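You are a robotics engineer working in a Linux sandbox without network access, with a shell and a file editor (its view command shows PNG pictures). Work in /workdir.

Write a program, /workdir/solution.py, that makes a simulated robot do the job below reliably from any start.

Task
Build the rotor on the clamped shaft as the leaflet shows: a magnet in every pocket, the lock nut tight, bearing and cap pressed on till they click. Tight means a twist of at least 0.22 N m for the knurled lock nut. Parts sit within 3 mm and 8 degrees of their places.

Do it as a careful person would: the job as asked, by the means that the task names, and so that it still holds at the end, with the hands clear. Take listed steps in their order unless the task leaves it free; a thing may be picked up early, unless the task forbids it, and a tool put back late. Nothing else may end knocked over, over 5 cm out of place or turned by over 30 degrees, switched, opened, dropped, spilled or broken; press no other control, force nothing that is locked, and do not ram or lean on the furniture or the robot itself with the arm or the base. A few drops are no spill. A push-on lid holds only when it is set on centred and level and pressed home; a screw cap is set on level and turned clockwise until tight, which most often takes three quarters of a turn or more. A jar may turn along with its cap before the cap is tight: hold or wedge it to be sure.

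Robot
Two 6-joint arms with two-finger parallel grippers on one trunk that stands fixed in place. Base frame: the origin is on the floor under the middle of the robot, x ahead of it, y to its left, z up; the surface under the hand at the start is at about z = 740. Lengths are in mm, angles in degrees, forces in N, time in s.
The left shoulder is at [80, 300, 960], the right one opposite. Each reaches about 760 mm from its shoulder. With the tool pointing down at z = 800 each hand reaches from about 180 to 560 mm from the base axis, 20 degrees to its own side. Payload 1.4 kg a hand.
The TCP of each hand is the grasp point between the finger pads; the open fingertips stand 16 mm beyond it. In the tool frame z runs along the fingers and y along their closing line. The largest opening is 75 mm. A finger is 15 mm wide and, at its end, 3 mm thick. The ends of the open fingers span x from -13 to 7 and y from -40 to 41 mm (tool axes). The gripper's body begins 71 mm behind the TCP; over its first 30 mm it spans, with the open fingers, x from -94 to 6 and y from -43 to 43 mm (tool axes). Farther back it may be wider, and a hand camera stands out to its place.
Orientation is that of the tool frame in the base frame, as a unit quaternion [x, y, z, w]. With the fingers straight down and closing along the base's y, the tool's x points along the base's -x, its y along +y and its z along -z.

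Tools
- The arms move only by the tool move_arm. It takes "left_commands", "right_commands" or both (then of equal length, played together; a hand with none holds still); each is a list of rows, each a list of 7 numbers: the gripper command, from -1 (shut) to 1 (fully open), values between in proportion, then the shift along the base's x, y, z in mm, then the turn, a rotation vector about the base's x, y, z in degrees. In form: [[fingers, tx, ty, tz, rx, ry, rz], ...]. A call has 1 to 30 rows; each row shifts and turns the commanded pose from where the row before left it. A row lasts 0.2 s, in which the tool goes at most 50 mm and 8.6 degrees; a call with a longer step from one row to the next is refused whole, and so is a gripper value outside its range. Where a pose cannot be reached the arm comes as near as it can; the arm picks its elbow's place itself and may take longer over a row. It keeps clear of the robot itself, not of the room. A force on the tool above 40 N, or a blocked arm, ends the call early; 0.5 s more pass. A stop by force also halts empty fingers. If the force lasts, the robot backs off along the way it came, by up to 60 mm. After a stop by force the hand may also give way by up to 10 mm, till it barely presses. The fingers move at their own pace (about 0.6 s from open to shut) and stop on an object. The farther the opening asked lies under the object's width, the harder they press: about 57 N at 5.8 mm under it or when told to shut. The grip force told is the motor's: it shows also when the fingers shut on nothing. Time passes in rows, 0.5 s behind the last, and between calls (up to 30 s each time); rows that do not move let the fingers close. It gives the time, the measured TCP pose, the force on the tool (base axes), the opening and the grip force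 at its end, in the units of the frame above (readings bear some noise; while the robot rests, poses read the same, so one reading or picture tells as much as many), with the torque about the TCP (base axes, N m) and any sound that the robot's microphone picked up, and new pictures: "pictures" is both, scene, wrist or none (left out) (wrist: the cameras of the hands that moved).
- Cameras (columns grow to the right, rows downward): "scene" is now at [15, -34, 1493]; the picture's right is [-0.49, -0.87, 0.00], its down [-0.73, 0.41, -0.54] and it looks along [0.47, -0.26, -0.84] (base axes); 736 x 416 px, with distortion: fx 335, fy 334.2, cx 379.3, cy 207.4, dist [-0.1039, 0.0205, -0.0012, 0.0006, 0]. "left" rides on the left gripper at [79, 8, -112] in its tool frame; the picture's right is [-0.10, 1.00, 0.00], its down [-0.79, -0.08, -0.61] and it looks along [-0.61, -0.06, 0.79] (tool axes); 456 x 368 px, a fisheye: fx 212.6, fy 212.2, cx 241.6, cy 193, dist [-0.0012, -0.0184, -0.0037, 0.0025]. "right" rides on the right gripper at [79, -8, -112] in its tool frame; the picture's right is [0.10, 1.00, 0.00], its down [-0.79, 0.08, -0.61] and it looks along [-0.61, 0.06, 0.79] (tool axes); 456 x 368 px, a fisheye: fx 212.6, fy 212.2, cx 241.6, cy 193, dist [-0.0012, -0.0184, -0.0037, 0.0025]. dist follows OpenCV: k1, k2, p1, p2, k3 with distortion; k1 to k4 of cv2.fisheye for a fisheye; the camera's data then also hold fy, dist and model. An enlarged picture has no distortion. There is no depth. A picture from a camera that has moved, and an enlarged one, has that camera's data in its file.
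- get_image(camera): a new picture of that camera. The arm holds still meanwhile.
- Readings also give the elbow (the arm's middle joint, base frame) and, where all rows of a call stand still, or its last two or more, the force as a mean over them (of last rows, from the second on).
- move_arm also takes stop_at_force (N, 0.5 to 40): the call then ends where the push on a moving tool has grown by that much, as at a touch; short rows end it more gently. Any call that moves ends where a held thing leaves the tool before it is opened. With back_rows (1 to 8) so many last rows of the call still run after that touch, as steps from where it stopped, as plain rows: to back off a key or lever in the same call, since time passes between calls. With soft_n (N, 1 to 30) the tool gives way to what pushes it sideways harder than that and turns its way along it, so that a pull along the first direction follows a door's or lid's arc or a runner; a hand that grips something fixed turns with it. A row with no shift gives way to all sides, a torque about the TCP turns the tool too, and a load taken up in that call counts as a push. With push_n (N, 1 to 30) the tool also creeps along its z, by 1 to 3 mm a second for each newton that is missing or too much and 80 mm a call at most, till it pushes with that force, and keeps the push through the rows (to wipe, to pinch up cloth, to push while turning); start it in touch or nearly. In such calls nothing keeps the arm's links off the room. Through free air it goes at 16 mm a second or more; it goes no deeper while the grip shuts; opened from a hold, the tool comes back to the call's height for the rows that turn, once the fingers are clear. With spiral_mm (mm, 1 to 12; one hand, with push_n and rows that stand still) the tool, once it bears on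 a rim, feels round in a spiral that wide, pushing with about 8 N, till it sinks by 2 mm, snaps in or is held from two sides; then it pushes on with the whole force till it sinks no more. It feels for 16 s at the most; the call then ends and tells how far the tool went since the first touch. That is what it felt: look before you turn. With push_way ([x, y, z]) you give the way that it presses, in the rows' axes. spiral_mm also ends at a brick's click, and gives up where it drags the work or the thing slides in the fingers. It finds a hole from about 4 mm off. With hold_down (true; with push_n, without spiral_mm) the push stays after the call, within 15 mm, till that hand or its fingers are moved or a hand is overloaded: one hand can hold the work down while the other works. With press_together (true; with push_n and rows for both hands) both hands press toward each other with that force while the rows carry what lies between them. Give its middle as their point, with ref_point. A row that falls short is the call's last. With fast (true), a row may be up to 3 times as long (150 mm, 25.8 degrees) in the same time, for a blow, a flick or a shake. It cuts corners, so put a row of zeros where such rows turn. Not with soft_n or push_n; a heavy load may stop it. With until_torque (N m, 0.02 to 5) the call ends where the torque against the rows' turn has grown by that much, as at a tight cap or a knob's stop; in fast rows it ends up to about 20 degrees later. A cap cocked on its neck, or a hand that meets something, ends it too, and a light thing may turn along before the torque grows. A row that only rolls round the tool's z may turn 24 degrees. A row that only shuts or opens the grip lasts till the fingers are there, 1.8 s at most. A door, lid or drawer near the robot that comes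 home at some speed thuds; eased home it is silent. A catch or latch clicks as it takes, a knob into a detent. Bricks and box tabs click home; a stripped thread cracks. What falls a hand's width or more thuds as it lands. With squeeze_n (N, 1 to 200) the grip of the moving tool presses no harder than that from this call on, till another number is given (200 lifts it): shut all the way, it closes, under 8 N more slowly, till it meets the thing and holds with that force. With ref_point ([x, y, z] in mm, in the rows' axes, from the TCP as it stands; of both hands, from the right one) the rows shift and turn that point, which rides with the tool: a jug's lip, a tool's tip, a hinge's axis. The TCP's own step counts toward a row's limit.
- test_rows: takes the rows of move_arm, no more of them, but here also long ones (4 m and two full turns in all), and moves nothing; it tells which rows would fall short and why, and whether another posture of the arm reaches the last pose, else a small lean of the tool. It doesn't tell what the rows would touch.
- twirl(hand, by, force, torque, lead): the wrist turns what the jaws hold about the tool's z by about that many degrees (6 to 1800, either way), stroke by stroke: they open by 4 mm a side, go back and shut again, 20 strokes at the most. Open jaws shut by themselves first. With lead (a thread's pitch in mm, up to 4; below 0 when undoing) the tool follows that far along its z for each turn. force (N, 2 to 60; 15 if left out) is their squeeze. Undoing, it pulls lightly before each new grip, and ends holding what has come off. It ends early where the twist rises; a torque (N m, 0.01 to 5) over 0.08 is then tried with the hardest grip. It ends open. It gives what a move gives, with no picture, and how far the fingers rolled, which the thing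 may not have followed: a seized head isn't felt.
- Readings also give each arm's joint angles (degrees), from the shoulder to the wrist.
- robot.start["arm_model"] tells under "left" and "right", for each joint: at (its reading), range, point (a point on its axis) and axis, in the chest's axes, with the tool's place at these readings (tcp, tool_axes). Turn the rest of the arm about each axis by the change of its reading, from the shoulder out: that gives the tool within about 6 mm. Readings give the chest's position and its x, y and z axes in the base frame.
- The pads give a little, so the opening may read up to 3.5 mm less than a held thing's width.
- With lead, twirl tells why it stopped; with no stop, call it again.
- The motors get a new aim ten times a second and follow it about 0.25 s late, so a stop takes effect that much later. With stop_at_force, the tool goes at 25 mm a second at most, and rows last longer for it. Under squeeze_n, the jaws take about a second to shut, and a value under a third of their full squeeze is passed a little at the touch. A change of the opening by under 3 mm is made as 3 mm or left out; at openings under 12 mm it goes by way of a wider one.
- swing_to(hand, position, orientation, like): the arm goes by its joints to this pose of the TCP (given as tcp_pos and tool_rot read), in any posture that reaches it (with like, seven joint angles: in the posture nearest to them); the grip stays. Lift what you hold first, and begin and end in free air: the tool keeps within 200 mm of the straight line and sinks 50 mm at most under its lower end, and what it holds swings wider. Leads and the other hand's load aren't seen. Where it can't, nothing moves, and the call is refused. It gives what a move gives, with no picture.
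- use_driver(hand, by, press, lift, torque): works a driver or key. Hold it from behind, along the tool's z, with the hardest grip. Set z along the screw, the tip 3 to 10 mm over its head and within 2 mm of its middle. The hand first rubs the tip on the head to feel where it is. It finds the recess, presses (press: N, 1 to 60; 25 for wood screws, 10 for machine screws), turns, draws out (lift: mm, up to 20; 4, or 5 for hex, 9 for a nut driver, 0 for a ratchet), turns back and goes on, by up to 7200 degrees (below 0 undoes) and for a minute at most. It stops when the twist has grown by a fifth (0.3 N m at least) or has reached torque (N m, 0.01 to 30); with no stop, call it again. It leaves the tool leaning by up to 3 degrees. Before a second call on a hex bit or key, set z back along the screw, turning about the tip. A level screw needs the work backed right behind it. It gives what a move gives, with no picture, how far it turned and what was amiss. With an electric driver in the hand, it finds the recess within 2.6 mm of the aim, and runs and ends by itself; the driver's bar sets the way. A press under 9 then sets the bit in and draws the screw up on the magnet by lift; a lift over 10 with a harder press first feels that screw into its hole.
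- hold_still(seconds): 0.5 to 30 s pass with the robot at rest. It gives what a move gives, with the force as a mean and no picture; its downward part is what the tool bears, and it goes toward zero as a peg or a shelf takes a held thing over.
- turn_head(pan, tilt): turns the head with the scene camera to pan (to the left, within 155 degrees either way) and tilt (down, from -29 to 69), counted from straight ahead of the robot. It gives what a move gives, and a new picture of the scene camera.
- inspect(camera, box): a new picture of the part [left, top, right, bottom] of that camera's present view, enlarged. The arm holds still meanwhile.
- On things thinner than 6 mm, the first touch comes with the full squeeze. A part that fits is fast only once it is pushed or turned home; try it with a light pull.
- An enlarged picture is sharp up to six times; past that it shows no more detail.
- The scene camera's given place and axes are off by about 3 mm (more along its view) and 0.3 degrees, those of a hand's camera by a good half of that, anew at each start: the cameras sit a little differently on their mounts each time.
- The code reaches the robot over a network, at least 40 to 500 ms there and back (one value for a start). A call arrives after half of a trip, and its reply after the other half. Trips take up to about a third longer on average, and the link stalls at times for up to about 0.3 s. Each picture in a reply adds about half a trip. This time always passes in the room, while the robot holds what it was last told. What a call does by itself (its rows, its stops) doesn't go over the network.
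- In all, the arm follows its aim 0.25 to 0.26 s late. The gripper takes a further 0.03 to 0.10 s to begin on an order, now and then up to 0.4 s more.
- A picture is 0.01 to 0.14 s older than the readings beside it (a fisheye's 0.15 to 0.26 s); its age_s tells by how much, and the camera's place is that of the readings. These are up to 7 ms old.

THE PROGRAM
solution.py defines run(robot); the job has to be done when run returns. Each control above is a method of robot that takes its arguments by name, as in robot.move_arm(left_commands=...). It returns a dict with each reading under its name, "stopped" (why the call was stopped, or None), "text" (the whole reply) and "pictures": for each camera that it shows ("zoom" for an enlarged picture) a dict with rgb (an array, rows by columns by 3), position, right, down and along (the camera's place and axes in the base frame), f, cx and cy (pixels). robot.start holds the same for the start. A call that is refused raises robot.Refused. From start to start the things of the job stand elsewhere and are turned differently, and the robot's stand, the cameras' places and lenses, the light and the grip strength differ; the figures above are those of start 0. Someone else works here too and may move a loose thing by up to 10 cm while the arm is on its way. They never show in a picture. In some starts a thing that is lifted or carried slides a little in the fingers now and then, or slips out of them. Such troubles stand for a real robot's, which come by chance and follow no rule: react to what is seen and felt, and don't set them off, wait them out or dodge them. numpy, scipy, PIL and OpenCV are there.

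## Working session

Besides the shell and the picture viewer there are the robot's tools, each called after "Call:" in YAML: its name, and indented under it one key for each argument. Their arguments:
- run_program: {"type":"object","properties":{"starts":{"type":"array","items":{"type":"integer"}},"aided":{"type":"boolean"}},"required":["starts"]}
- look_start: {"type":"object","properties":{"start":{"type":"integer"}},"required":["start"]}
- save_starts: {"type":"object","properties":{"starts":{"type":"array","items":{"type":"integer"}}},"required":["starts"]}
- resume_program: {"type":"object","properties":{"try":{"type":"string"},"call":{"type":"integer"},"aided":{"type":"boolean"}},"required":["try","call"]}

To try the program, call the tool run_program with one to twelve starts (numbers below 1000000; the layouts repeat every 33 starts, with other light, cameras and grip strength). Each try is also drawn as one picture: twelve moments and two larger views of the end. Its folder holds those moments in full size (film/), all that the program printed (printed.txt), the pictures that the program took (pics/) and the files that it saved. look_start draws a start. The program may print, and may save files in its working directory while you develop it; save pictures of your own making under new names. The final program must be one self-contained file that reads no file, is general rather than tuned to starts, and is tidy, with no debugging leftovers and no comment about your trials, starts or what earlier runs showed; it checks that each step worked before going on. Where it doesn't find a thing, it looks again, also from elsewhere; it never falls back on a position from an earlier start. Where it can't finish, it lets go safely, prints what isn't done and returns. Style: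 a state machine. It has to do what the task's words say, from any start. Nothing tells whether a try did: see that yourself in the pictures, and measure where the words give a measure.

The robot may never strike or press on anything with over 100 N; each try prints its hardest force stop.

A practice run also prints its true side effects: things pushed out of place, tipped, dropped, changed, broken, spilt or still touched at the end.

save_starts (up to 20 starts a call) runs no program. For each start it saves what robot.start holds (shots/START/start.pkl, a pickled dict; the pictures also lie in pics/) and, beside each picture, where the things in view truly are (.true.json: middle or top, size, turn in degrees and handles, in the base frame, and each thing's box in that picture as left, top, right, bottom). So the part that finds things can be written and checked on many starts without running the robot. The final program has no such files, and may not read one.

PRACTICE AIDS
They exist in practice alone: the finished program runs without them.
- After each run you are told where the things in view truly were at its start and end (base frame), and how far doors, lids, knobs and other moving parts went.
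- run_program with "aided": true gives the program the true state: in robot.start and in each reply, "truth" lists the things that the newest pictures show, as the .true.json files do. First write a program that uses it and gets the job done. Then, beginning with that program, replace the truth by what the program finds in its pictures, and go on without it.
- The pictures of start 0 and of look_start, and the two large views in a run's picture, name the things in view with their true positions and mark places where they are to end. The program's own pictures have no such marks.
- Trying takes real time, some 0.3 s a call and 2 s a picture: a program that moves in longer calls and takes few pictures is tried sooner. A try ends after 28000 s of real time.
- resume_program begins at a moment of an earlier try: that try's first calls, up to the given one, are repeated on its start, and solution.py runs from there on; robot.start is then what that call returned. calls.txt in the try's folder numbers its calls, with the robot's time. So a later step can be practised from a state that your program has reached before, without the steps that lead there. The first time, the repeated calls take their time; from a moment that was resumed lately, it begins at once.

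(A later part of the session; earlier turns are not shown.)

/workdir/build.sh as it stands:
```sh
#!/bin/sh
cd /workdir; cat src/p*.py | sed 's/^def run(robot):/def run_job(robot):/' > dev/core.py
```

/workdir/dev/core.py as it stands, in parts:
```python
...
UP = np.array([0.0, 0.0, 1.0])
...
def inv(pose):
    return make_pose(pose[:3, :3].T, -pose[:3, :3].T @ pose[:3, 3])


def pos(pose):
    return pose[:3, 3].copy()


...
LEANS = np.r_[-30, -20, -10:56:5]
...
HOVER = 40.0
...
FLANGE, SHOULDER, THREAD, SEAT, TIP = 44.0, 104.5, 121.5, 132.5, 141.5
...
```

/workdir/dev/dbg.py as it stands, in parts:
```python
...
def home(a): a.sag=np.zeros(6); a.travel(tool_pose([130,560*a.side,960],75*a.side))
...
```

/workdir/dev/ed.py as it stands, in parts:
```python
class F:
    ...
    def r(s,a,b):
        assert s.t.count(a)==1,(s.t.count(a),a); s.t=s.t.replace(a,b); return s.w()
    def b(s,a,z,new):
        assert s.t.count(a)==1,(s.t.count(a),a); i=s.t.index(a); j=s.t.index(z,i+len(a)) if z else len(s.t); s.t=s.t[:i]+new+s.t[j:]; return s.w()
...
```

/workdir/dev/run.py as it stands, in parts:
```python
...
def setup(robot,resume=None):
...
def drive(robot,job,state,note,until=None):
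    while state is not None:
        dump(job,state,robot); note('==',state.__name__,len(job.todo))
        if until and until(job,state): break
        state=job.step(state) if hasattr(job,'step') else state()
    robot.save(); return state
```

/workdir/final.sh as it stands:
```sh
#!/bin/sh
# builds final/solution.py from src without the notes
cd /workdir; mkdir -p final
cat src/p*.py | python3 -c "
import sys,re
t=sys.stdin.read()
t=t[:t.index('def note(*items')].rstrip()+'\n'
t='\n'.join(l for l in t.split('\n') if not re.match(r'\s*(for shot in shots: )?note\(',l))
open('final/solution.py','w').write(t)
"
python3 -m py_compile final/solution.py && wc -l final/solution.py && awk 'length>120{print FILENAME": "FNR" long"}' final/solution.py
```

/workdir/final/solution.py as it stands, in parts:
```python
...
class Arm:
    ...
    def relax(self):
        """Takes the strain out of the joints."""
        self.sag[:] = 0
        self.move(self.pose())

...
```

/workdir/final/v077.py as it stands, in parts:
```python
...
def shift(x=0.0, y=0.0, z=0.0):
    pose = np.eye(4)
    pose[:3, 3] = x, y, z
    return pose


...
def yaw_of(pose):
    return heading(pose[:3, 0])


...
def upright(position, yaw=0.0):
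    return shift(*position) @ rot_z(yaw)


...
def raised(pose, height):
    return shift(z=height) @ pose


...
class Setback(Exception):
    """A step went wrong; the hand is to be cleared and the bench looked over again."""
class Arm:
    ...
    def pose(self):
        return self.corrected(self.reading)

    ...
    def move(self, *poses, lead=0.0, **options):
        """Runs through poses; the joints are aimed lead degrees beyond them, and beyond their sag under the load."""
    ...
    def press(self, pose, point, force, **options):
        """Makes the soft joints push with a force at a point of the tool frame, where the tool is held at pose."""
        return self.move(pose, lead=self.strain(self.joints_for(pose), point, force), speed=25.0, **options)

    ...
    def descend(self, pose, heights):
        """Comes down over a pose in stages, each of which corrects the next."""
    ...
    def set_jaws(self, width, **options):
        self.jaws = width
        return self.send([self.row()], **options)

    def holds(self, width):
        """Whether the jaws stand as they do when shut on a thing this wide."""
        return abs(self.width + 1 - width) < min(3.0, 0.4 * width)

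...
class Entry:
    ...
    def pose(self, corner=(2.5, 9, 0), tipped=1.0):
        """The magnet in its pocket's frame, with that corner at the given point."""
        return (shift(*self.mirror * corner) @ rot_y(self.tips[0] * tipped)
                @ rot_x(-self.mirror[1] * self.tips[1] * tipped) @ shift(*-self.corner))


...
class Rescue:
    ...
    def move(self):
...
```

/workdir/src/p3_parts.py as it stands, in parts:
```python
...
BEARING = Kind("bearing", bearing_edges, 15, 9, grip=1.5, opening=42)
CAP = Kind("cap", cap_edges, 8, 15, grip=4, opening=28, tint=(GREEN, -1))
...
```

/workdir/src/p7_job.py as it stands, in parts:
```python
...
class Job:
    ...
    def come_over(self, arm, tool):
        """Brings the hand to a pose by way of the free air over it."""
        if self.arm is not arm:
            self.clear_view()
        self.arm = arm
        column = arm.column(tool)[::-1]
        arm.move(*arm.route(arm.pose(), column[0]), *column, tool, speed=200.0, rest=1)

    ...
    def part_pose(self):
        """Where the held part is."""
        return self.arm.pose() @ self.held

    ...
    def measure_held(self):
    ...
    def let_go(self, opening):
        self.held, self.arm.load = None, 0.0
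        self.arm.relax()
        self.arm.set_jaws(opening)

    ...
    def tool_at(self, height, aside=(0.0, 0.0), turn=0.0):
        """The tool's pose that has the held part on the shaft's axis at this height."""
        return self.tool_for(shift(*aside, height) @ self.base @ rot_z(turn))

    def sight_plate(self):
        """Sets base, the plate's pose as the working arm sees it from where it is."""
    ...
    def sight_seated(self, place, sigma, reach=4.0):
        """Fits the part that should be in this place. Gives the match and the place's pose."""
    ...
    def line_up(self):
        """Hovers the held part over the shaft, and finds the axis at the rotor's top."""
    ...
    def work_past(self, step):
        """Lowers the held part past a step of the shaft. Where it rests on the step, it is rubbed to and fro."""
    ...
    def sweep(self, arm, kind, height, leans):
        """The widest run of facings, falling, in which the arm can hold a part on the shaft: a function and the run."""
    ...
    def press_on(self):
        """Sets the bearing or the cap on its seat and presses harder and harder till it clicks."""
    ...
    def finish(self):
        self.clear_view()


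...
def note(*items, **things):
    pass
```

```bash
cd /workdir; cp -r src src_v077; python - <<'E'
import sys; sys.path.insert(0,'dev')
from ed import F
f=F('p6')
f.r('''        return costs + (((LEANS - 10) / 15) ** 2 + 6 * (LEANS > 35))[:, None]''','''        steep = 25 * (LEANS > 30) if self.kind is BEARING else 6 * (LEANS > 35)
        return costs + (((LEANS - 10) / 15) ** 2 + steep)[:, None]''')
f=F('p7')
f.r('''        self.measure_held()
        self.sight_plate()
        if self.top is not None:
''','''        self.measure_held()
        self.find_axis()

    def find_axis(self):
        """Sets base by the plate, and corrects it by the part at the rotor's top."""
        self.sight_plate()
        if self.top is not None:
''')
f.r('''"""Hovers the held part over the shaft, and finds the axis at the rotor's top."""''','''"""Hovers the held part over the shaft, and measures both."""''')
f.r('''        self.measure_held()
        if not move.relay and''','''        self.measure_held()
        self.resume = None
        if not move.relay and''')
f.b('    def press_on(self):','    def finish(self):','''    def press_on(self):
        """Sets the bearing or the cap on the shaft."""
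        step = PRESS_STEPS[self.kind]
        self.line_up()
        self.arm.descend(self.tool_at(0), (TIP + 8, step + 4, step + 2))
        self.resume = self.regain_part
        self.work_past(step)
        return self.press_home

    def press_home(self, seen_home=False):
        """Presses harder and harder till the part clicks. One that was seen to be home has no click left."""
        arm, seat = self.arm, self.move.place.stack
        clicked = False
        for force in range(4, 37, 4):
            clicked = "heard" in arm.press(self.tool_at(seat), pos(self.held), -force * UP, rest=1)
            note("press", force, inv(self.base) @ self.part_pose(), arm.force, arm.reply.get("heard"))
            if clicked or arm.force[2] > 32:
                break
        arm.move(self.tool_at(seat - 2), speed=60.0)
        note("eased", inv(self.base) @ self.part_pose(), arm.force)
        if not clicked and not seen_home:
            raise Setback("the %s did not click" % self.kind.name)
        self.resume = self.check_seat
        self.let_go(self.kind.opening)
        return self.check_seat

    def regain_part(self):
        """Looks for a lost bearing or cap on the shaft. If it has stayed there, it is gripped and pressed home."""
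        arm, kind, place = self.arm, self.kind, self.move.place
        self.resume = None
        tool, facings = self.sweep(arm, kind, place.stack, (15, 25, 35))
        tool = tool(facings[len(facings) // 2])
        arm.set_jaws(kind.opening)
        self.come_over(arm, raised(tool, HOVER))
        grip = shift(*pos(self.base) + place.stack * UP)
        self.find_axis()
        match, seat = self.sight_seated(place, [0.7, 0.7, 8, 3, 3, 2], 12.0)
        proud = match.pose[2, 3] - seat[2, 3]
        if match.share < 0.5 or proud < -3:
            raise Setback("the %s is not on the shaft" % kind.name)
        part = upright(pos(match.pose), yaw_of(seat))
        arm.descend(shift(*pos(part) - pos(grip)) @ tool, (20, 8, 0))
        held = inv(arm.pose()) @ part
        arm.set_jaws(0)
        note("regained", proud, arm.width)
        if not arm.holds(2 * kind.radius):
            raise Setback("the grip on the %s missed" % kind.name)
        self.held, self.resume = held, self.regain_part
        self.work_past(PRESS_STEPS[kind])
        return self.press_home(seen_home=proud < 2)

''')
f.r('''        tool = tool(facings[len(facings) // 2])
        arm.set_jaws(kind.opening)
        self.come_over(arm, raised(tool, HOVER))
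        grip = shift(*pos(self.base) + place.stack * UP)
''','''        tool, middle = tool(facings[len(facings) // 2]), pos(self.base) + place.stack * UP
        arm.set_jaws(kind.opening)
        self.come_over(arm, raised(tool, HOVER))
''')
f.r('shift(*pos(part) - pos(grip)) @ tool','shift(*pos(part) - middle) @ tool')
f.r('''NUT_LEANS = (25, 15, 35, 5, 45)
''','''NUT_LEANS = (25, 15, 35, 5, 45)
PRESS_STEPS = {BEARING: SEAT, CAP: TIP}
''')
E
sed -n '/^class Kind/,/^NUT/p' src/p3_parts.py | head -40; grep -n "def leaflet_order" -A14 src/*.py; grep -n "^LEANS\|^RELAY_COST" src/*.py; cat dev/ed.py; ./build.sh; sed -n '/def press_on/,/def finish/p' src/p7_job.py | tail -32; cat dev/run.py
```

```text
class Kind:
    """A kind of part: its look and size, the height at which it usually rests, and how it is gripped.

    yaws are the turns that look different; a part may be put down turned by any multiple of symmetry.
    grip is the height of the fingertips over its underside. tint is a channel, and the sign of its change off the part.
    weight is in newtons.
    """

    def __init__(self, name, edges, radius, height, rest=0, yaws=(0,), grip=0, opening=75, symmetry=10, tint=(PALE, 1),
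                 weight=0.0):
        self.name, self.edges, self.radius, self.height, self.weight = name, edges, radius, height, weight
        self.rest, self.yaws, self.symmetry, self.tint = rest, yaws, symmetry, tint
        self.grip, self.opening = grip, opening
        rim = ring(radius, 0, ANY, 0, 16)[:, :3]
        if name == "magnet":
            rim = np.array([[x, y, 0] for x in (-2.5, 2.5) for y in (-9, 9)])
        self.hull = np.vstack([rim, rim + height * UP])

    def middle(self, pose):
        return apply(pose, [0, 0, self.height / 2])

    def flipped(self, pose):
        return pose @ shift(z=self.height) @ rot_x(180)

    def corners(self, pose):
        return apply(pose, self.hull)

    def grounded(self, pose):
        return raised(pose, TABLE - self.corners(pose)[:, 2].min())

    def squared(self, pose, within):
        """The pose, set level if it is within so many degrees of that, and top up if both ends are alike."""
        if pose[2, 2] < 0 and self is not CAP:
            pose = self.flipped(pose)
        axes = pose[:3, :3].T if self is MAGNET else pose[:3, 2:3].T
        axis = max([*axes, *-axes], key=lambda axis: axis[2])
        angle = np.degrees(np.arccos(min(axis[2], 1.0)))
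        return turned(pose, self.middle(pose), angle * unit(np.cross(axis, UP))) if angle < within else pose

    def width(self, grip):
src/p6_bench.py:441:def leaflet_order():
src/p6_bench.py-442-    """The places, in the order in which the leaflet fills them."""
src/p6_bench.py-443-    places, stack = [], FLANGE
src/p6_bench.py-444-    for kind in (DISC, CORE, CORE, DISC, NUT, BEARING, CAP):
src/p6_bench.py-445-        places.append(Place(kind, stack))
src/p6_bench.py-446-        stack = {NUT: THREAD, BEARING: SEAT}.get(kind, stack + kind.height)
src/p6_bench.py-447-        if kind is CORE:
src/p6_bench.py-448-            places += [Place(MAGNET, stack, pocket) for pocket in range(6)]
src/p6_bench.py-449-    return places
src/p6_bench.py-450-
src/p6_bench.py-451-
src/p6_bench.py:4:LEANS = np.r_[-30, -20, -10:56:5]
src/p6_bench.py:7:RELAY_COST = 5.0
class F:
    def __init__(s,p): s.p='/workdir/src/'+[f for f in __import__('os').listdir('/workdir/src') if f.startswith(p)][0]; s.t=open(s.p).read()
    def r(s,a,b):
        assert s.t.count(a)==1,(s.t.count(a),a); s.t=s.t.replace(a,b); return s.w()
    def b(s,a,z,new):
        assert s.t.count(a)==1,(s.t.count(a),a); i=s.t.index(a); j=s.t.index(z,i+len(a)) if z else len(s.t); s.t=s.t[:i]+new+s.t[j:]; return s.w()
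    def w(s): open(s.p,'w').write(s.t); return s
        note("eased", inv(self.base) @ self.part_pose(), arm.force)
        if not clicked and not seen_home:
            raise Setback("the %s did not click" % self.kind.name)
        self.resume = self.check_seat
        self.let_go(self.kind.opening)
        return self.check_seat

    def regain_part(self):
        """Looks for a lost bearing or cap on the shaft. If it has stayed there, it is gripped and pressed home."""
        arm, kind, place = self.arm, self.kind, self.move.place
        self.resume = None
        tool, facings = self.sweep(arm, kind, place.stack, (15, 25, 35))
        tool, middle = tool(facings[len(facings) // 2]), pos(self.base) + place.stack * UP
        arm.set_jaws(kind.opening)
        self.come_over(arm, raised(tool, HOVER))
        self.find_axis()
        match, seat = self.sight_seated(place, [0.7, 0.7, 8, 3, 3, 2], 12.0)
        proud = match.pose[2, 3] - seat[2, 3]
        if match.share < 0.5 or proud < -3:
            raise Setback("the %s is not on the shaft" % kind.name)
        part = upright(pos(match.pose), yaw_of(seat))
        arm.descend(shift(*pos(part) - middle) @ tool, (20, 8, 0))
        held = inv(arm.pose()) @ part
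        arm.set_jaws(0)
        note("regained", proud, arm.width)
        if not arm.holds(2 * kind.radius):
            raise Setback("the grip on the %s missed" % kind.name)
        self.held, self.resume = held, self.regain_part
        self.work_past(PRESS_STEPS[kind])
        return self.press_home(seen_home=proud < 2)

    def finish(self):
import sys,os,io,traceback,time; sys.path.insert(0,'/workdir/dev')
import core
from dbg import *
class Rec2(Rec):
    def __init__(s,robot,n=0): super().__init__(robot); s.n0=n; s.f=open('log.txt','w')
    def __getattr__(s,n):
        f=Rec.__getattr__(s,n)
        def g(**kw):
            r=f(**kw); side='left' if 'left_commands' in kw or kw.get('hand')=='left' else 'right'
            if n not in('inspect','get_image','test_rows'):
                o={k:v for k,v in kw.items() if 'commands' not in k and k not in('position','like','orientation')}; R=np.array(kw.get(side+'_commands',[[0]*7]))
                s.f.write('%d t%.0f %s %s n%d g%.2f %s %s p%s F%s T%s w%.1f %s\n'%(s.n(),r['t'],n[:5],side[0],len(R),R[-1,0],R[:,1:].sum(0).round(1).tolist(),o or '',r[side+'_tcp_pos'],r[side+'_contact_force'],r[side+'_wrist_torque'],r[side+'_grip_width'],extra(r) or '')); s.f.flush()
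            return r
        return g
    def n(s): return s.n0+len(s.log)
def dump(job,state,robot):
    class P(pickle.Pickler):
        def persistent_id(s,o):
            if o is robot: return ('robot',)
            if isinstance(o,Kind): return ('kind',[k for k,v in vars(core).items() if v is o][0])
            if isinstance(o,Shot) or isinstance(o,np.ndarray) and o.size>1e5:
                key=BIG.get(id(o))
                if key is None:
                    key=BIG[id(o)]=(os.path.abspath('big%d.npz'%len(BIG)),o)
                    if isinstance(o,Shot): np.savez_compressed(key[0],rgb=o.rgb,k=[o.f,o.cx,o.cy],pose=o.pose)
                    else: np.savez_compressed(key[0],a=o)
                return ('big',key[0])
    os.makedirs('st',exist_ok=True)
    P(open('st/%d.pkl'%robot.n(),'wb')).dump((job,state.__name__))
BIG={}
def undump(path,robot):
    memo={}
    class U(pickle.Unpickler):
        def persistent_load(s,p):
            if p[0]=='robot': return robot
            if p[0]=='kind': return getattr(core,p[1])
            if p[1] not in memo:
                z=np.load(p[1]); memo[p[1]]=z['a'] if 'a' in z else Shot(dict(rgb=z['rgb'],f=z['k'][0],cx=z['k'][1],cy=z['k'][2]),z['pose'])
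            return memo[p[1]]
    job,name=U(open(path,'rb')).load(); return job,getattr(job,name)
def fmt(x):
    if isinstance(x,np.ndarray) and x.shape==(4,4): return pp(x)
    if isinstance(x,(float,np.floating)): return '%.2f'%x
    return str(x)
def setup(robot,resume=None):
    n=int(resume.split('/')[-1]) if resume else 0
    robot=Rec2(robot,n); LOG=open('notes.txt','w'); os.makedirs('sh',exist_ok=True)
    def note(*items,shot=None,edges=None,match=None,kind=None):
        LOG.write('%d '%robot.n()+' '.join(map(fmt,items))+'\n'); LOG.flush()
        if shot is not None:
            name='sh/%04d_%s'%(robot.n(),items[0]); im=shot.rgb
            if match is not None:
                if edges is None: edges=kind.edges(shot.eye(match.pose))
                im=draw(shot,edges,match.pose,match.hits if match.hits is not None and len(match.hits)==len(edges) else None)
            cv2.imwrite(name+'.jpg',im[...,::-1],[1,90])
            pickle.dump((cv2.imencode('.png',shot.rgb)[1],shot.f,shot.cx,shot.cy,shot.pose,getattr(shot,'tool',None),None if match is None else match.pose,[fmt(i) for i in items]),open(name+'.pk','wb'))
    core.note=note
    if resume: job,state=undump('/workdir/runs/%s/st/%s.pkl'%tuple(resume.split('/')),robot)
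    else: job=core.Job(robot); state=job.start
    return robot,job,state,note
def loadshot(path):
    png,f,cx,cy,pose,tool,P,items=pickle.load(open(path,'rb')); s=Shot(dict(rgb=cv2.imdecode(png,1),f=f,cx=cx,cy=cy),pose); s.tool=tool; return s,P,items
def drive(robot,job,state,note,until=None):
    while state is not None:
        dump(job,state,robot); note('==',state.__name__,len(job.todo))
        if until and until(job,state): break
        state=job.step(state) if hasattr(job,'step') else state()
    robot.save(); return state
```

```bash
cd /workdir; python - <<'E'
import sys; sys.path.insert(0,'dev')
from ed import F
f=F('p7')
f.r('def press_home(self, seen_home=False):','def press_home(self):')
f.r('if not clicked and not seen_home:','if not clicked and not self.seen_home:')
f.r('''        self.held, self.resume = held, self.regain_part
        self.work_past(PRESS_STEPS[kind])
        return self.press_home(seen_home=proud < 2)''','''        self.held, self.resume, self.seen_home = held, self.regain_part, proud < 2
        self.work_past(PRESS_STEPS[kind])
        return self.press_home''')
f.r('''        self.resume = self.regain_part
        self.work_past(step)''','''        self.resume, self.seen_home = self.regain_part, False
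        self.work_past(step)''')
f.r('self.ready = self.arranged = self.looked_behind = False','self.ready = self.arranged = self.looked_behind = self.seen_home = False')
E
./build.sh; cat > dev/sol_part.py <<'E'
import sys; sys.path.insert(0,'/workdir/dev')
from run import *
def run(robot):
    robot,job,state,note=setup(robot)
    state=drive(robot,job,state,note,lambda j,s:s==j.choose)
    job.todo=[p for p in job.todo if p.kind in (BEARING,CAP)]; job.arranged=True
    seen=set()
    try:
        while job.todo:
            state=drive(robot,job,state,note,lambda j,s:not j.todo or s==j.take_stock or j.setbacks>3 or (s==j.press_home and j.kind not in seen))
            if state!=job.press_home or job.kind in seen: break
            seen.add(job.kind); job.arm.relax(); job.arm.set_jaws(job.kind.opening); note('dropped on purpose'); state=job.recover
    except Exception: print(traceback.format_exc()[-300:])
    print('left',len(job.todo),'setbacks',job.setbacks)
E
cp dev/sol_part.py solution.py
```

```text
(no output)
```

Call:
run_program:
  starts: [127,121]

```text
start 127: the program ran to its end; ended at 387 s after 201 calls; force stops 0; side effects: none; picture: runs/079_start127/film.png
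truly, at the start (base frame, mm): balance disc middle [573.0, -94.0, 759.0], turned -91.0 degrees; rotor core middle [295.0, -156.0, 753.0], turned 15.0 degrees; magnet block middle [337.0, 320.0, 759.0], turned -73.0 degrees; magnet block middle [350.0, 276.0, 759.0], turned -73.0 degrees; magnet block middle [363.0, 232.0, 759.0], turned -73.0 degrees; magnet block middle [376.0, 188.0, 759.0], turned -73.0 degrees; magnet block middle [389.0, 336.0, 759.0], turned -73.0 degrees; magnet block middle [402.0, 291.0, 759.0], turned -73.0 degrees; balance disc middle [572.0, -189.0, 759.0], turned -91.0 degrees; rotor core middle [384.0, 77.0, 753.0], turned -94.0 degrees; magnet block middle [416.0, 247.0, 759.0], turned -73.0 degrees; magnet block middle [429.0, 203.0, 759.0], turned -73.0 degrees; magnet block middle [442.0, 351.0, 759.0], turned -73.0 degrees; magnet block middle [455.0, 307.0, 759.0], turned -73.0 degrees; magnet block middle [468.0, 263.0, 759.0], turned -73.0 degrees; magnet block middle [481.0, 219.0, 759.0], turned -73.0 degrees
truly, at the end (base frame, mm): balance disc middle [573.0, -94.0, 759.0], turned -91.0 degrees; rotor core middle [295.0, -156.0, 753.0], turned 15.0 degrees; magnet block middle [337.0, 320.0, 759.0], turned -73.0 degrees; magnet block middle [350.0, 276.0, 759.0], turned -73.0 degrees; magnet block middle [363.0, 232.0, 759.0], turned -73.0 degrees; magnet block middle [376.0, 188.0, 759.0], turned -73.0 degrees; magnet block middle [389.0, 336.0, 759.0], turned -73.0 degrees; magnet block middle [402.0, 291.0, 759.0], turned -73.0 degrees; balance disc middle [572.0, -189.0, 759.0], turned -91.0 degrees; rotor core middle [384.0, 77.0, 753.0], turned -94.0 degrees; magnet block middle [416.0, 247.0, 759.0], turned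 -73.0 degrees; magnet block middle [429.0, 203.0, 759.0], turned -73.0 degrees; magnet block middle [442.0, 351.0, 759.0], turned -73.0 degrees; magnet block middle [455.0, 307.0, 759.0], turned -73.0 degrees; magnet block middle [468.0, 263.0, 759.0], turned -73.0 degrees; magnet block middle [481.0, 219.0, 759.0], turned -73.0 degrees
left 0 setbacks 0

start 121: the program ran to its end; ended at 286 s after 145 calls; force stops 0; side effects: none; picture: runs/079_start121/film.png
truly, at the start (base frame, mm): balance disc middle [520.0, -99.0, 759.0], turned -90.0 degrees; rotor core middle [242.0, -183.0, 753.0], turned 39.0 degrees; magnet block middle [393.0, 328.0, 759.0], turned -112.0 degrees; magnet block middle [376.0, 285.0, 759.0], turned -112.0 degrees; magnet block middle [359.0, 243.0, 759.0], turned -112.0 degrees; magnet block middle [342.0, 200.0, 759.0], turned -112.0 degrees; magnet block middle [444.0, 307.0, 759.0], turned -112.0 degrees; magnet block middle [427.0, 264.0, 759.0], turned -112.0 degrees; balance disc middle [520.0, -194.0, 759.0], turned -90.0 degrees; rotor core middle [618.0, -161.0, 753.0], turned 11.0 degrees; magnet block middle [410.0, 222.0, 759.0], turned -112.0 degrees; magnet block middle [393.0, 179.0, 759.0], turned -112.0 degrees; magnet block middle [495.0, 286.0, 759.0], turned -112.0 degrees; magnet block middle [478.0, 244.0, 759.0], turned -112.0 degrees; magnet block middle [461.0, 201.0, 759.0], turned -112.0 degrees; magnet block middle [444.0, 159.0, 759.0], turned -112.0 degrees
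truly, at the end (base frame, mm): balance disc middle [520.0, -99.0, 759.0], turned -90.0 degrees; rotor core middle [242.0, -183.0, 753.0], turned 39.0 degrees; magnet block middle [393.0, 328.0, 759.0], turned -112.0 degrees; magnet block middle [376.0, 285.0, 759.0], turned -112.0 degrees; magnet block middle [359.0, 243.0, 759.0], turned -112.0 degrees; magnet block middle [342.0, 200.0, 759.0], turned -112.0 degrees; magnet block middle [444.0, 307.0, 759.0], turned -112.0 degrees; magnet block middle [427.0, 264.0, 759.0], turned -112.0 degrees; balance disc middle [520.0, -194.0, 759.0], turned -90.0 degrees; rotor core middle [618.0, -161.0, 753.0], turned 11.0 degrees; magnet block middle [410.0, 222.0, 759.0], turned -112.0 degrees; magnet block middle [393.0, 179.0, 759.0], turned -112.0 degrees; magnet block middle [495.0, 286.0, 759.0], turned -112.0 degrees; magnet block middle [478.0, 244.0, 759.0], turned -112.0 degrees; magnet block middle [461.0, 201.0, 759.0], turned -112.0 degrees; magnet block middle [444.0, 159.0, 759.0], turned -112.0 degrees
left 1 setbacks 1
```

```bash
cd /workdir; for s in 127 121; do echo "#### $s"; sed -n '/== choose 2/,$p' runs/079_start$s/notes.txt | cut -c1-170 | grep -v "== \(approach\|pick\|carry\|choose\|place_done\)\| plate \| held " | awk '!/ rub /|| (++n%6==0)' | head -90; done
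```

```text
#### 127
49 == reach_out 2
49 plan pull 2.84 right [-6.0 1.3 24.0 y-108.8 t45.9,9.1] [749.8 -163.6 740.0 y0.0 t-0.2,0.0]
49 == draw_near 2
53 see bearing 0.95 [-0.7 -1.6 1.4 y-0.0 t-0.2,-0.0]
57 hook [0.64 0.11 6.91] [-1.7 -0.1  0.9] 12.60
58 hook [-65.31 -13.87 -11.8 ] [ 2.2  0.3 -1.3]
60 see bearing 0.62 [26.9 3.0 1.0 y-0.0 t0.1,-0.1]
61 plan bearing 22.31 right [-6.6 -3.8 17.1 y-150.0 t38.0,21.9] [717.6 -173.8 742.6 y-0.0 t-0.2,-0.0] None True
64 see bearing 0.88 [2.4 -1.8 -2.2 y0.0 t0.1,0.1]
68 see bearing 0.79 [0.3 -0.2 -0.5 y-0.0 t0.4,0.3]
71 deeper [3.4 0.8 -2.5 y-150.0 t38.2,22.0] [-6.7 -0.4  0.8]
72 grip 28.60 [3.8 0.5 -3.8 y0.0 t0.0,0.0] [ 1.3 -0.2  0.9]
75 == put_down 2
80 down [266.6 -13.7 744.6 y40.2 t-1.4,-2.1] 743.90
84 plan bearing 0.97 left [3.2 1.2 19.2 y20.0 t-18.4,-6.7] [266.5 -13.9 740.0 y40.2 t-0.0,-0.0] None False
90 see bearing 0.91 [3.7 -1.0 2.5 y-0.0 t0.6,0.1]
94 see bearing 0.91 [1.1 -0.0 -0.2 y-0.0 t0.0,0.0]
97 grip 28.60 [0.0 0.0 0.1 y0.0 t0.0,0.0] [0.2 0.2 2.3]
100 carry 0.00 None 0
100 == press_on 2
109 touch 132.50 [-0.0 -0.1 133.0 y0.1 t0.1,-0.1] [-0.9  0.4  2. ]
115 rub 2 12 [0.2 2.7 133.6 y5.8 t-0.9,0.8] [ 2.1 -1.3  3.8]
119 == press_home 2
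121 dropped on purpose
121 == recover 2
126 == regain_part 2
130 seated bearing 0.79 [0.0 -0.5 2.5 y0.0 t0.5,-0.5]
134 regained 2.49 28.30
135 touch 132.50 [0.4 -1.4 124.2 y0.1 t-0.5,0.4] [-2.1  1.3 -1. ]
135 == press_home 2
136 press 4 [1.2 -1.4 122.3 y0.1 t-0.4,-0.1] [-5.1  2.1  5.3] None
137 press 8 [1.8 -1.0 121.7 y-0.1 t-0.5,-0.3] [-1.3  0.6  7.3] None
138 press 12 [2.5 -0.9 121.2 y-0.1 t-0.7,-0.1] [-1.5  0.1 11.3] None
139 press 16 [4.5 -0.3 120.0 y-0.3 t-1.1,0.0] [-3.2  1.4 15.3] None
140 press 20 [4.8 -0.4 119.3 y-0.2 t-1.4,-0.1] [-2.2  0.6 19.4] None
141 press 24 [6.9 -2.7 116.1 y-0.1 t-2.1,0.1] [-1.2 -0.5 21.5] snap
142 eased [1.3 -0.2 122.3 y0.0 t-0.2,-0.6] [-1.4  1.4  2.1]
144 == check_seat 2
148 seated bearing 0.84 [0.4 -0.7 0.2 y0.0 t0.8,-0.4]
149 plan cap 3.77 right [-0.0 -5.7 21.2 y-90.0 t0.0,32.9] [491.1 -20.4 740.1 y-0.0 t0.1,0.0] None False
154 see cap 0.98 [-5.5 1.2 3.6 y0.0 t0.0,-0.3]
158 see cap 0.89 [-0.8 0.6 0.7 y-0.0 t-0.0,0.1]
161 deeper [-2.6 -0.8 -1.9 y-90.1 t-0.4,32.7] [-0.4 -0.6 -0.6]
162 grip 14.80 [-0.8 1.4 -5.8 y0.0 t0.0,0.0] [-3.2 -2.1 -0.1]
165 carry 0.00 None 100
165 == press_on 1
170 seated bearing 0.62 [0.8 0.4 0.0 y0.0 t-0.0,0.0]
175 touch 141.50 [0.4 -0.2 139.0 y0.0 t-0.1,0.0] [1.3 0.5 1.5]
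175 == press_home 1
177 dropped on purpose
177 == recover 1
180 == regain_part 1
184 seated bearing 0.66 [0.7 0.8 -0.0 y0.0 t-0.0,0.0]
185 seated cap 1.00 [-0.2 -0.3 1.2 y-0.0 t1.3,1.2]
189 regained 1.24 14.80
190 touch 141.50 [0.3 -0.8 134.3 y0.4 t-0.3,0.5] [ 0.2  1.  -0.1]
190 == press_home 1
191 press 4 [1.7 -0.8 132.2 y0.6 t-0.6,0.4] [-2.4 -2.2  2.3] None
192 press 8 [2.6 -1.0 131.0 y0.6 t-0.7,0.4] [0.7 0.9 6.6] None
193 press 12 [4.0 -0.9 128.6 y0.7 t-1.3,0.5] [ 0.5  1.1 10.2] snap
194 eased [0.5 -0.8 133.0 y0.4 t-0.1,0.8] [3.9 3.  2. ]
196 == check_seat 1
200 seated cap 0.96 [0.2 0.2 0.1 y-0.0 t1.1,1.1]
#### 121
49 plan bearing 11.59 right [-5.4 -4.5 17.8 y-140.0 t31.0,26.0] [669.5 -30.0 740.0 y-0.0 t-0.0,-0.0] None True
53 see bearing 0.93 [1.8 -2.7 -2.7 y0.0 t-0.0,0.1]
57 see bearing 0.80 [-0.1 -0.3 -0.4 y-0.0 t-0.1,-0.1]
60 deeper [1.8 -0.7 -3.6 y-140.0 t31.3,26.1] [-6.9 -3.3  1.4]
61 grip 28.60 [3.3 0.6 -4.4 y0.0 t0.0,0.0] [-1.5 -0.8 -0.6]
64 == put_down 2
69 down [263.0 -17.6 739.8 y60.1 t-0.2,-0.7] 739.61
73 plan bearing 0.20 left [1.6 0.6 18.9 y20.0 t-9.3,-3.4] [263.0 -17.6 740.0 y60.1 t-0.0,-0.0] None False
79 see bearing 0.95 [3.1 -1.8 1.6 y-0.0 t0.4,0.1]
83 see bearing 0.95 [1.0 0.3 0.7 y-0.0 t0.4,0.1]
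87 grip 28.40 [0.3 1.5 -1.9 y0.0 t0.0,0.0] [ 0.  -0.3  0.4]
90 carry 0.00 None 0
90 == press_on 2
98 touch 132.50 [0.6 -0.0 133.0 y0.0 t0.1,-0.2] [ 3.9 -2.3  2.1]
104 rub 1 9 [2.9 1.9 130.0 y-3.9 t0.9,-0.3] [ 2.9 -1.  -0.1]
105 == press_home 2
107 dropped on purpose
107 == recover 2
111 == regain_part 2
115 seated bearing 0.91 [0.3 -0.8 2.0 y0.0 t0.9,-0.7]
120 regained 2.00 28.60
121 touch 132.50 [1.2 -0.0 123.5 y-0.4 t-0.1,-0.0] [-0.4  0.1 -0.2]
121 == press_home 2
122 press 4 [1.4 -0.4 122.1 y-0.4 t-0.0,-0.1] [-0.8  0.   4.3] None
123 press 8 [2.1 -0.1 121.1 y-0.5 t-0.2,0.2] [-0.9  1.5  7.5] None
124 press 12 [2.2 -0.6 120.6 y-0.4 t-0.3,0.1] [-0.3 -0.5 11.4] None
125 press 16 [2.6 -1.0 119.4 y-0.5 t-0.4,0.3] [ 0.6 -0.8 15.7] None
126 press 20 [3.8 -1.6 118.4 y-0.4 t-0.7,0.5] [-1.7  0.9 17.9] None
127 press 24 [5.4 -1.4 116.3 y-0.5 t-1.0,0.3] [ 0.6  0.  21.2] snap
128 eased [1.2 -0.0 121.5 y-0.3 t-0.3,0.1] [-2.7  2.7  0.2]
130 == check_seat 2
134 seated bearing 0.86 [0.5 -0.6 -1.0 y0.0 t0.9,-0.6]
135 plan cap 0.56 left [-0.6 3.4 21.7 y100.0 t3.4,-19.3] [351.6 -179.8 739.9 y0.0 t-0.2,0.2] None False
138 see cap 0.04 [20.0 -12.1 8.7 y-0.5 t5.8,9.3]
138 SETBACK the cap is not where it was
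138 == recover 1
145 == take_stock 1
```

```bash
cd /workdir; python - <<'E'
import sys; sys.path.insert(0,'dev')
from ed import F
F('p7').r('proud < 2','proud < 1')
E
./build.sh; ./final.sh; python dev/lint.py; cp final/solution.py solution.py; cp final/solution.py final/v080.py; grep -n "note\|seen_home" solution.py
```

```text
2390 final/solution.py
unused: []
plate_edges {'eye'}
core_edges {'eye'}
undefined: set()
1574:        self.ready = self.arranged = self.looked_behind = self.seen_home = False
2336:        self.resume, self.seen_home = self.regain_part, False
2349:        if not clicked and not self.seen_home:
2374:        self.held, self.resume, self.seen_home = held, self.regain_part, proud < 1
```

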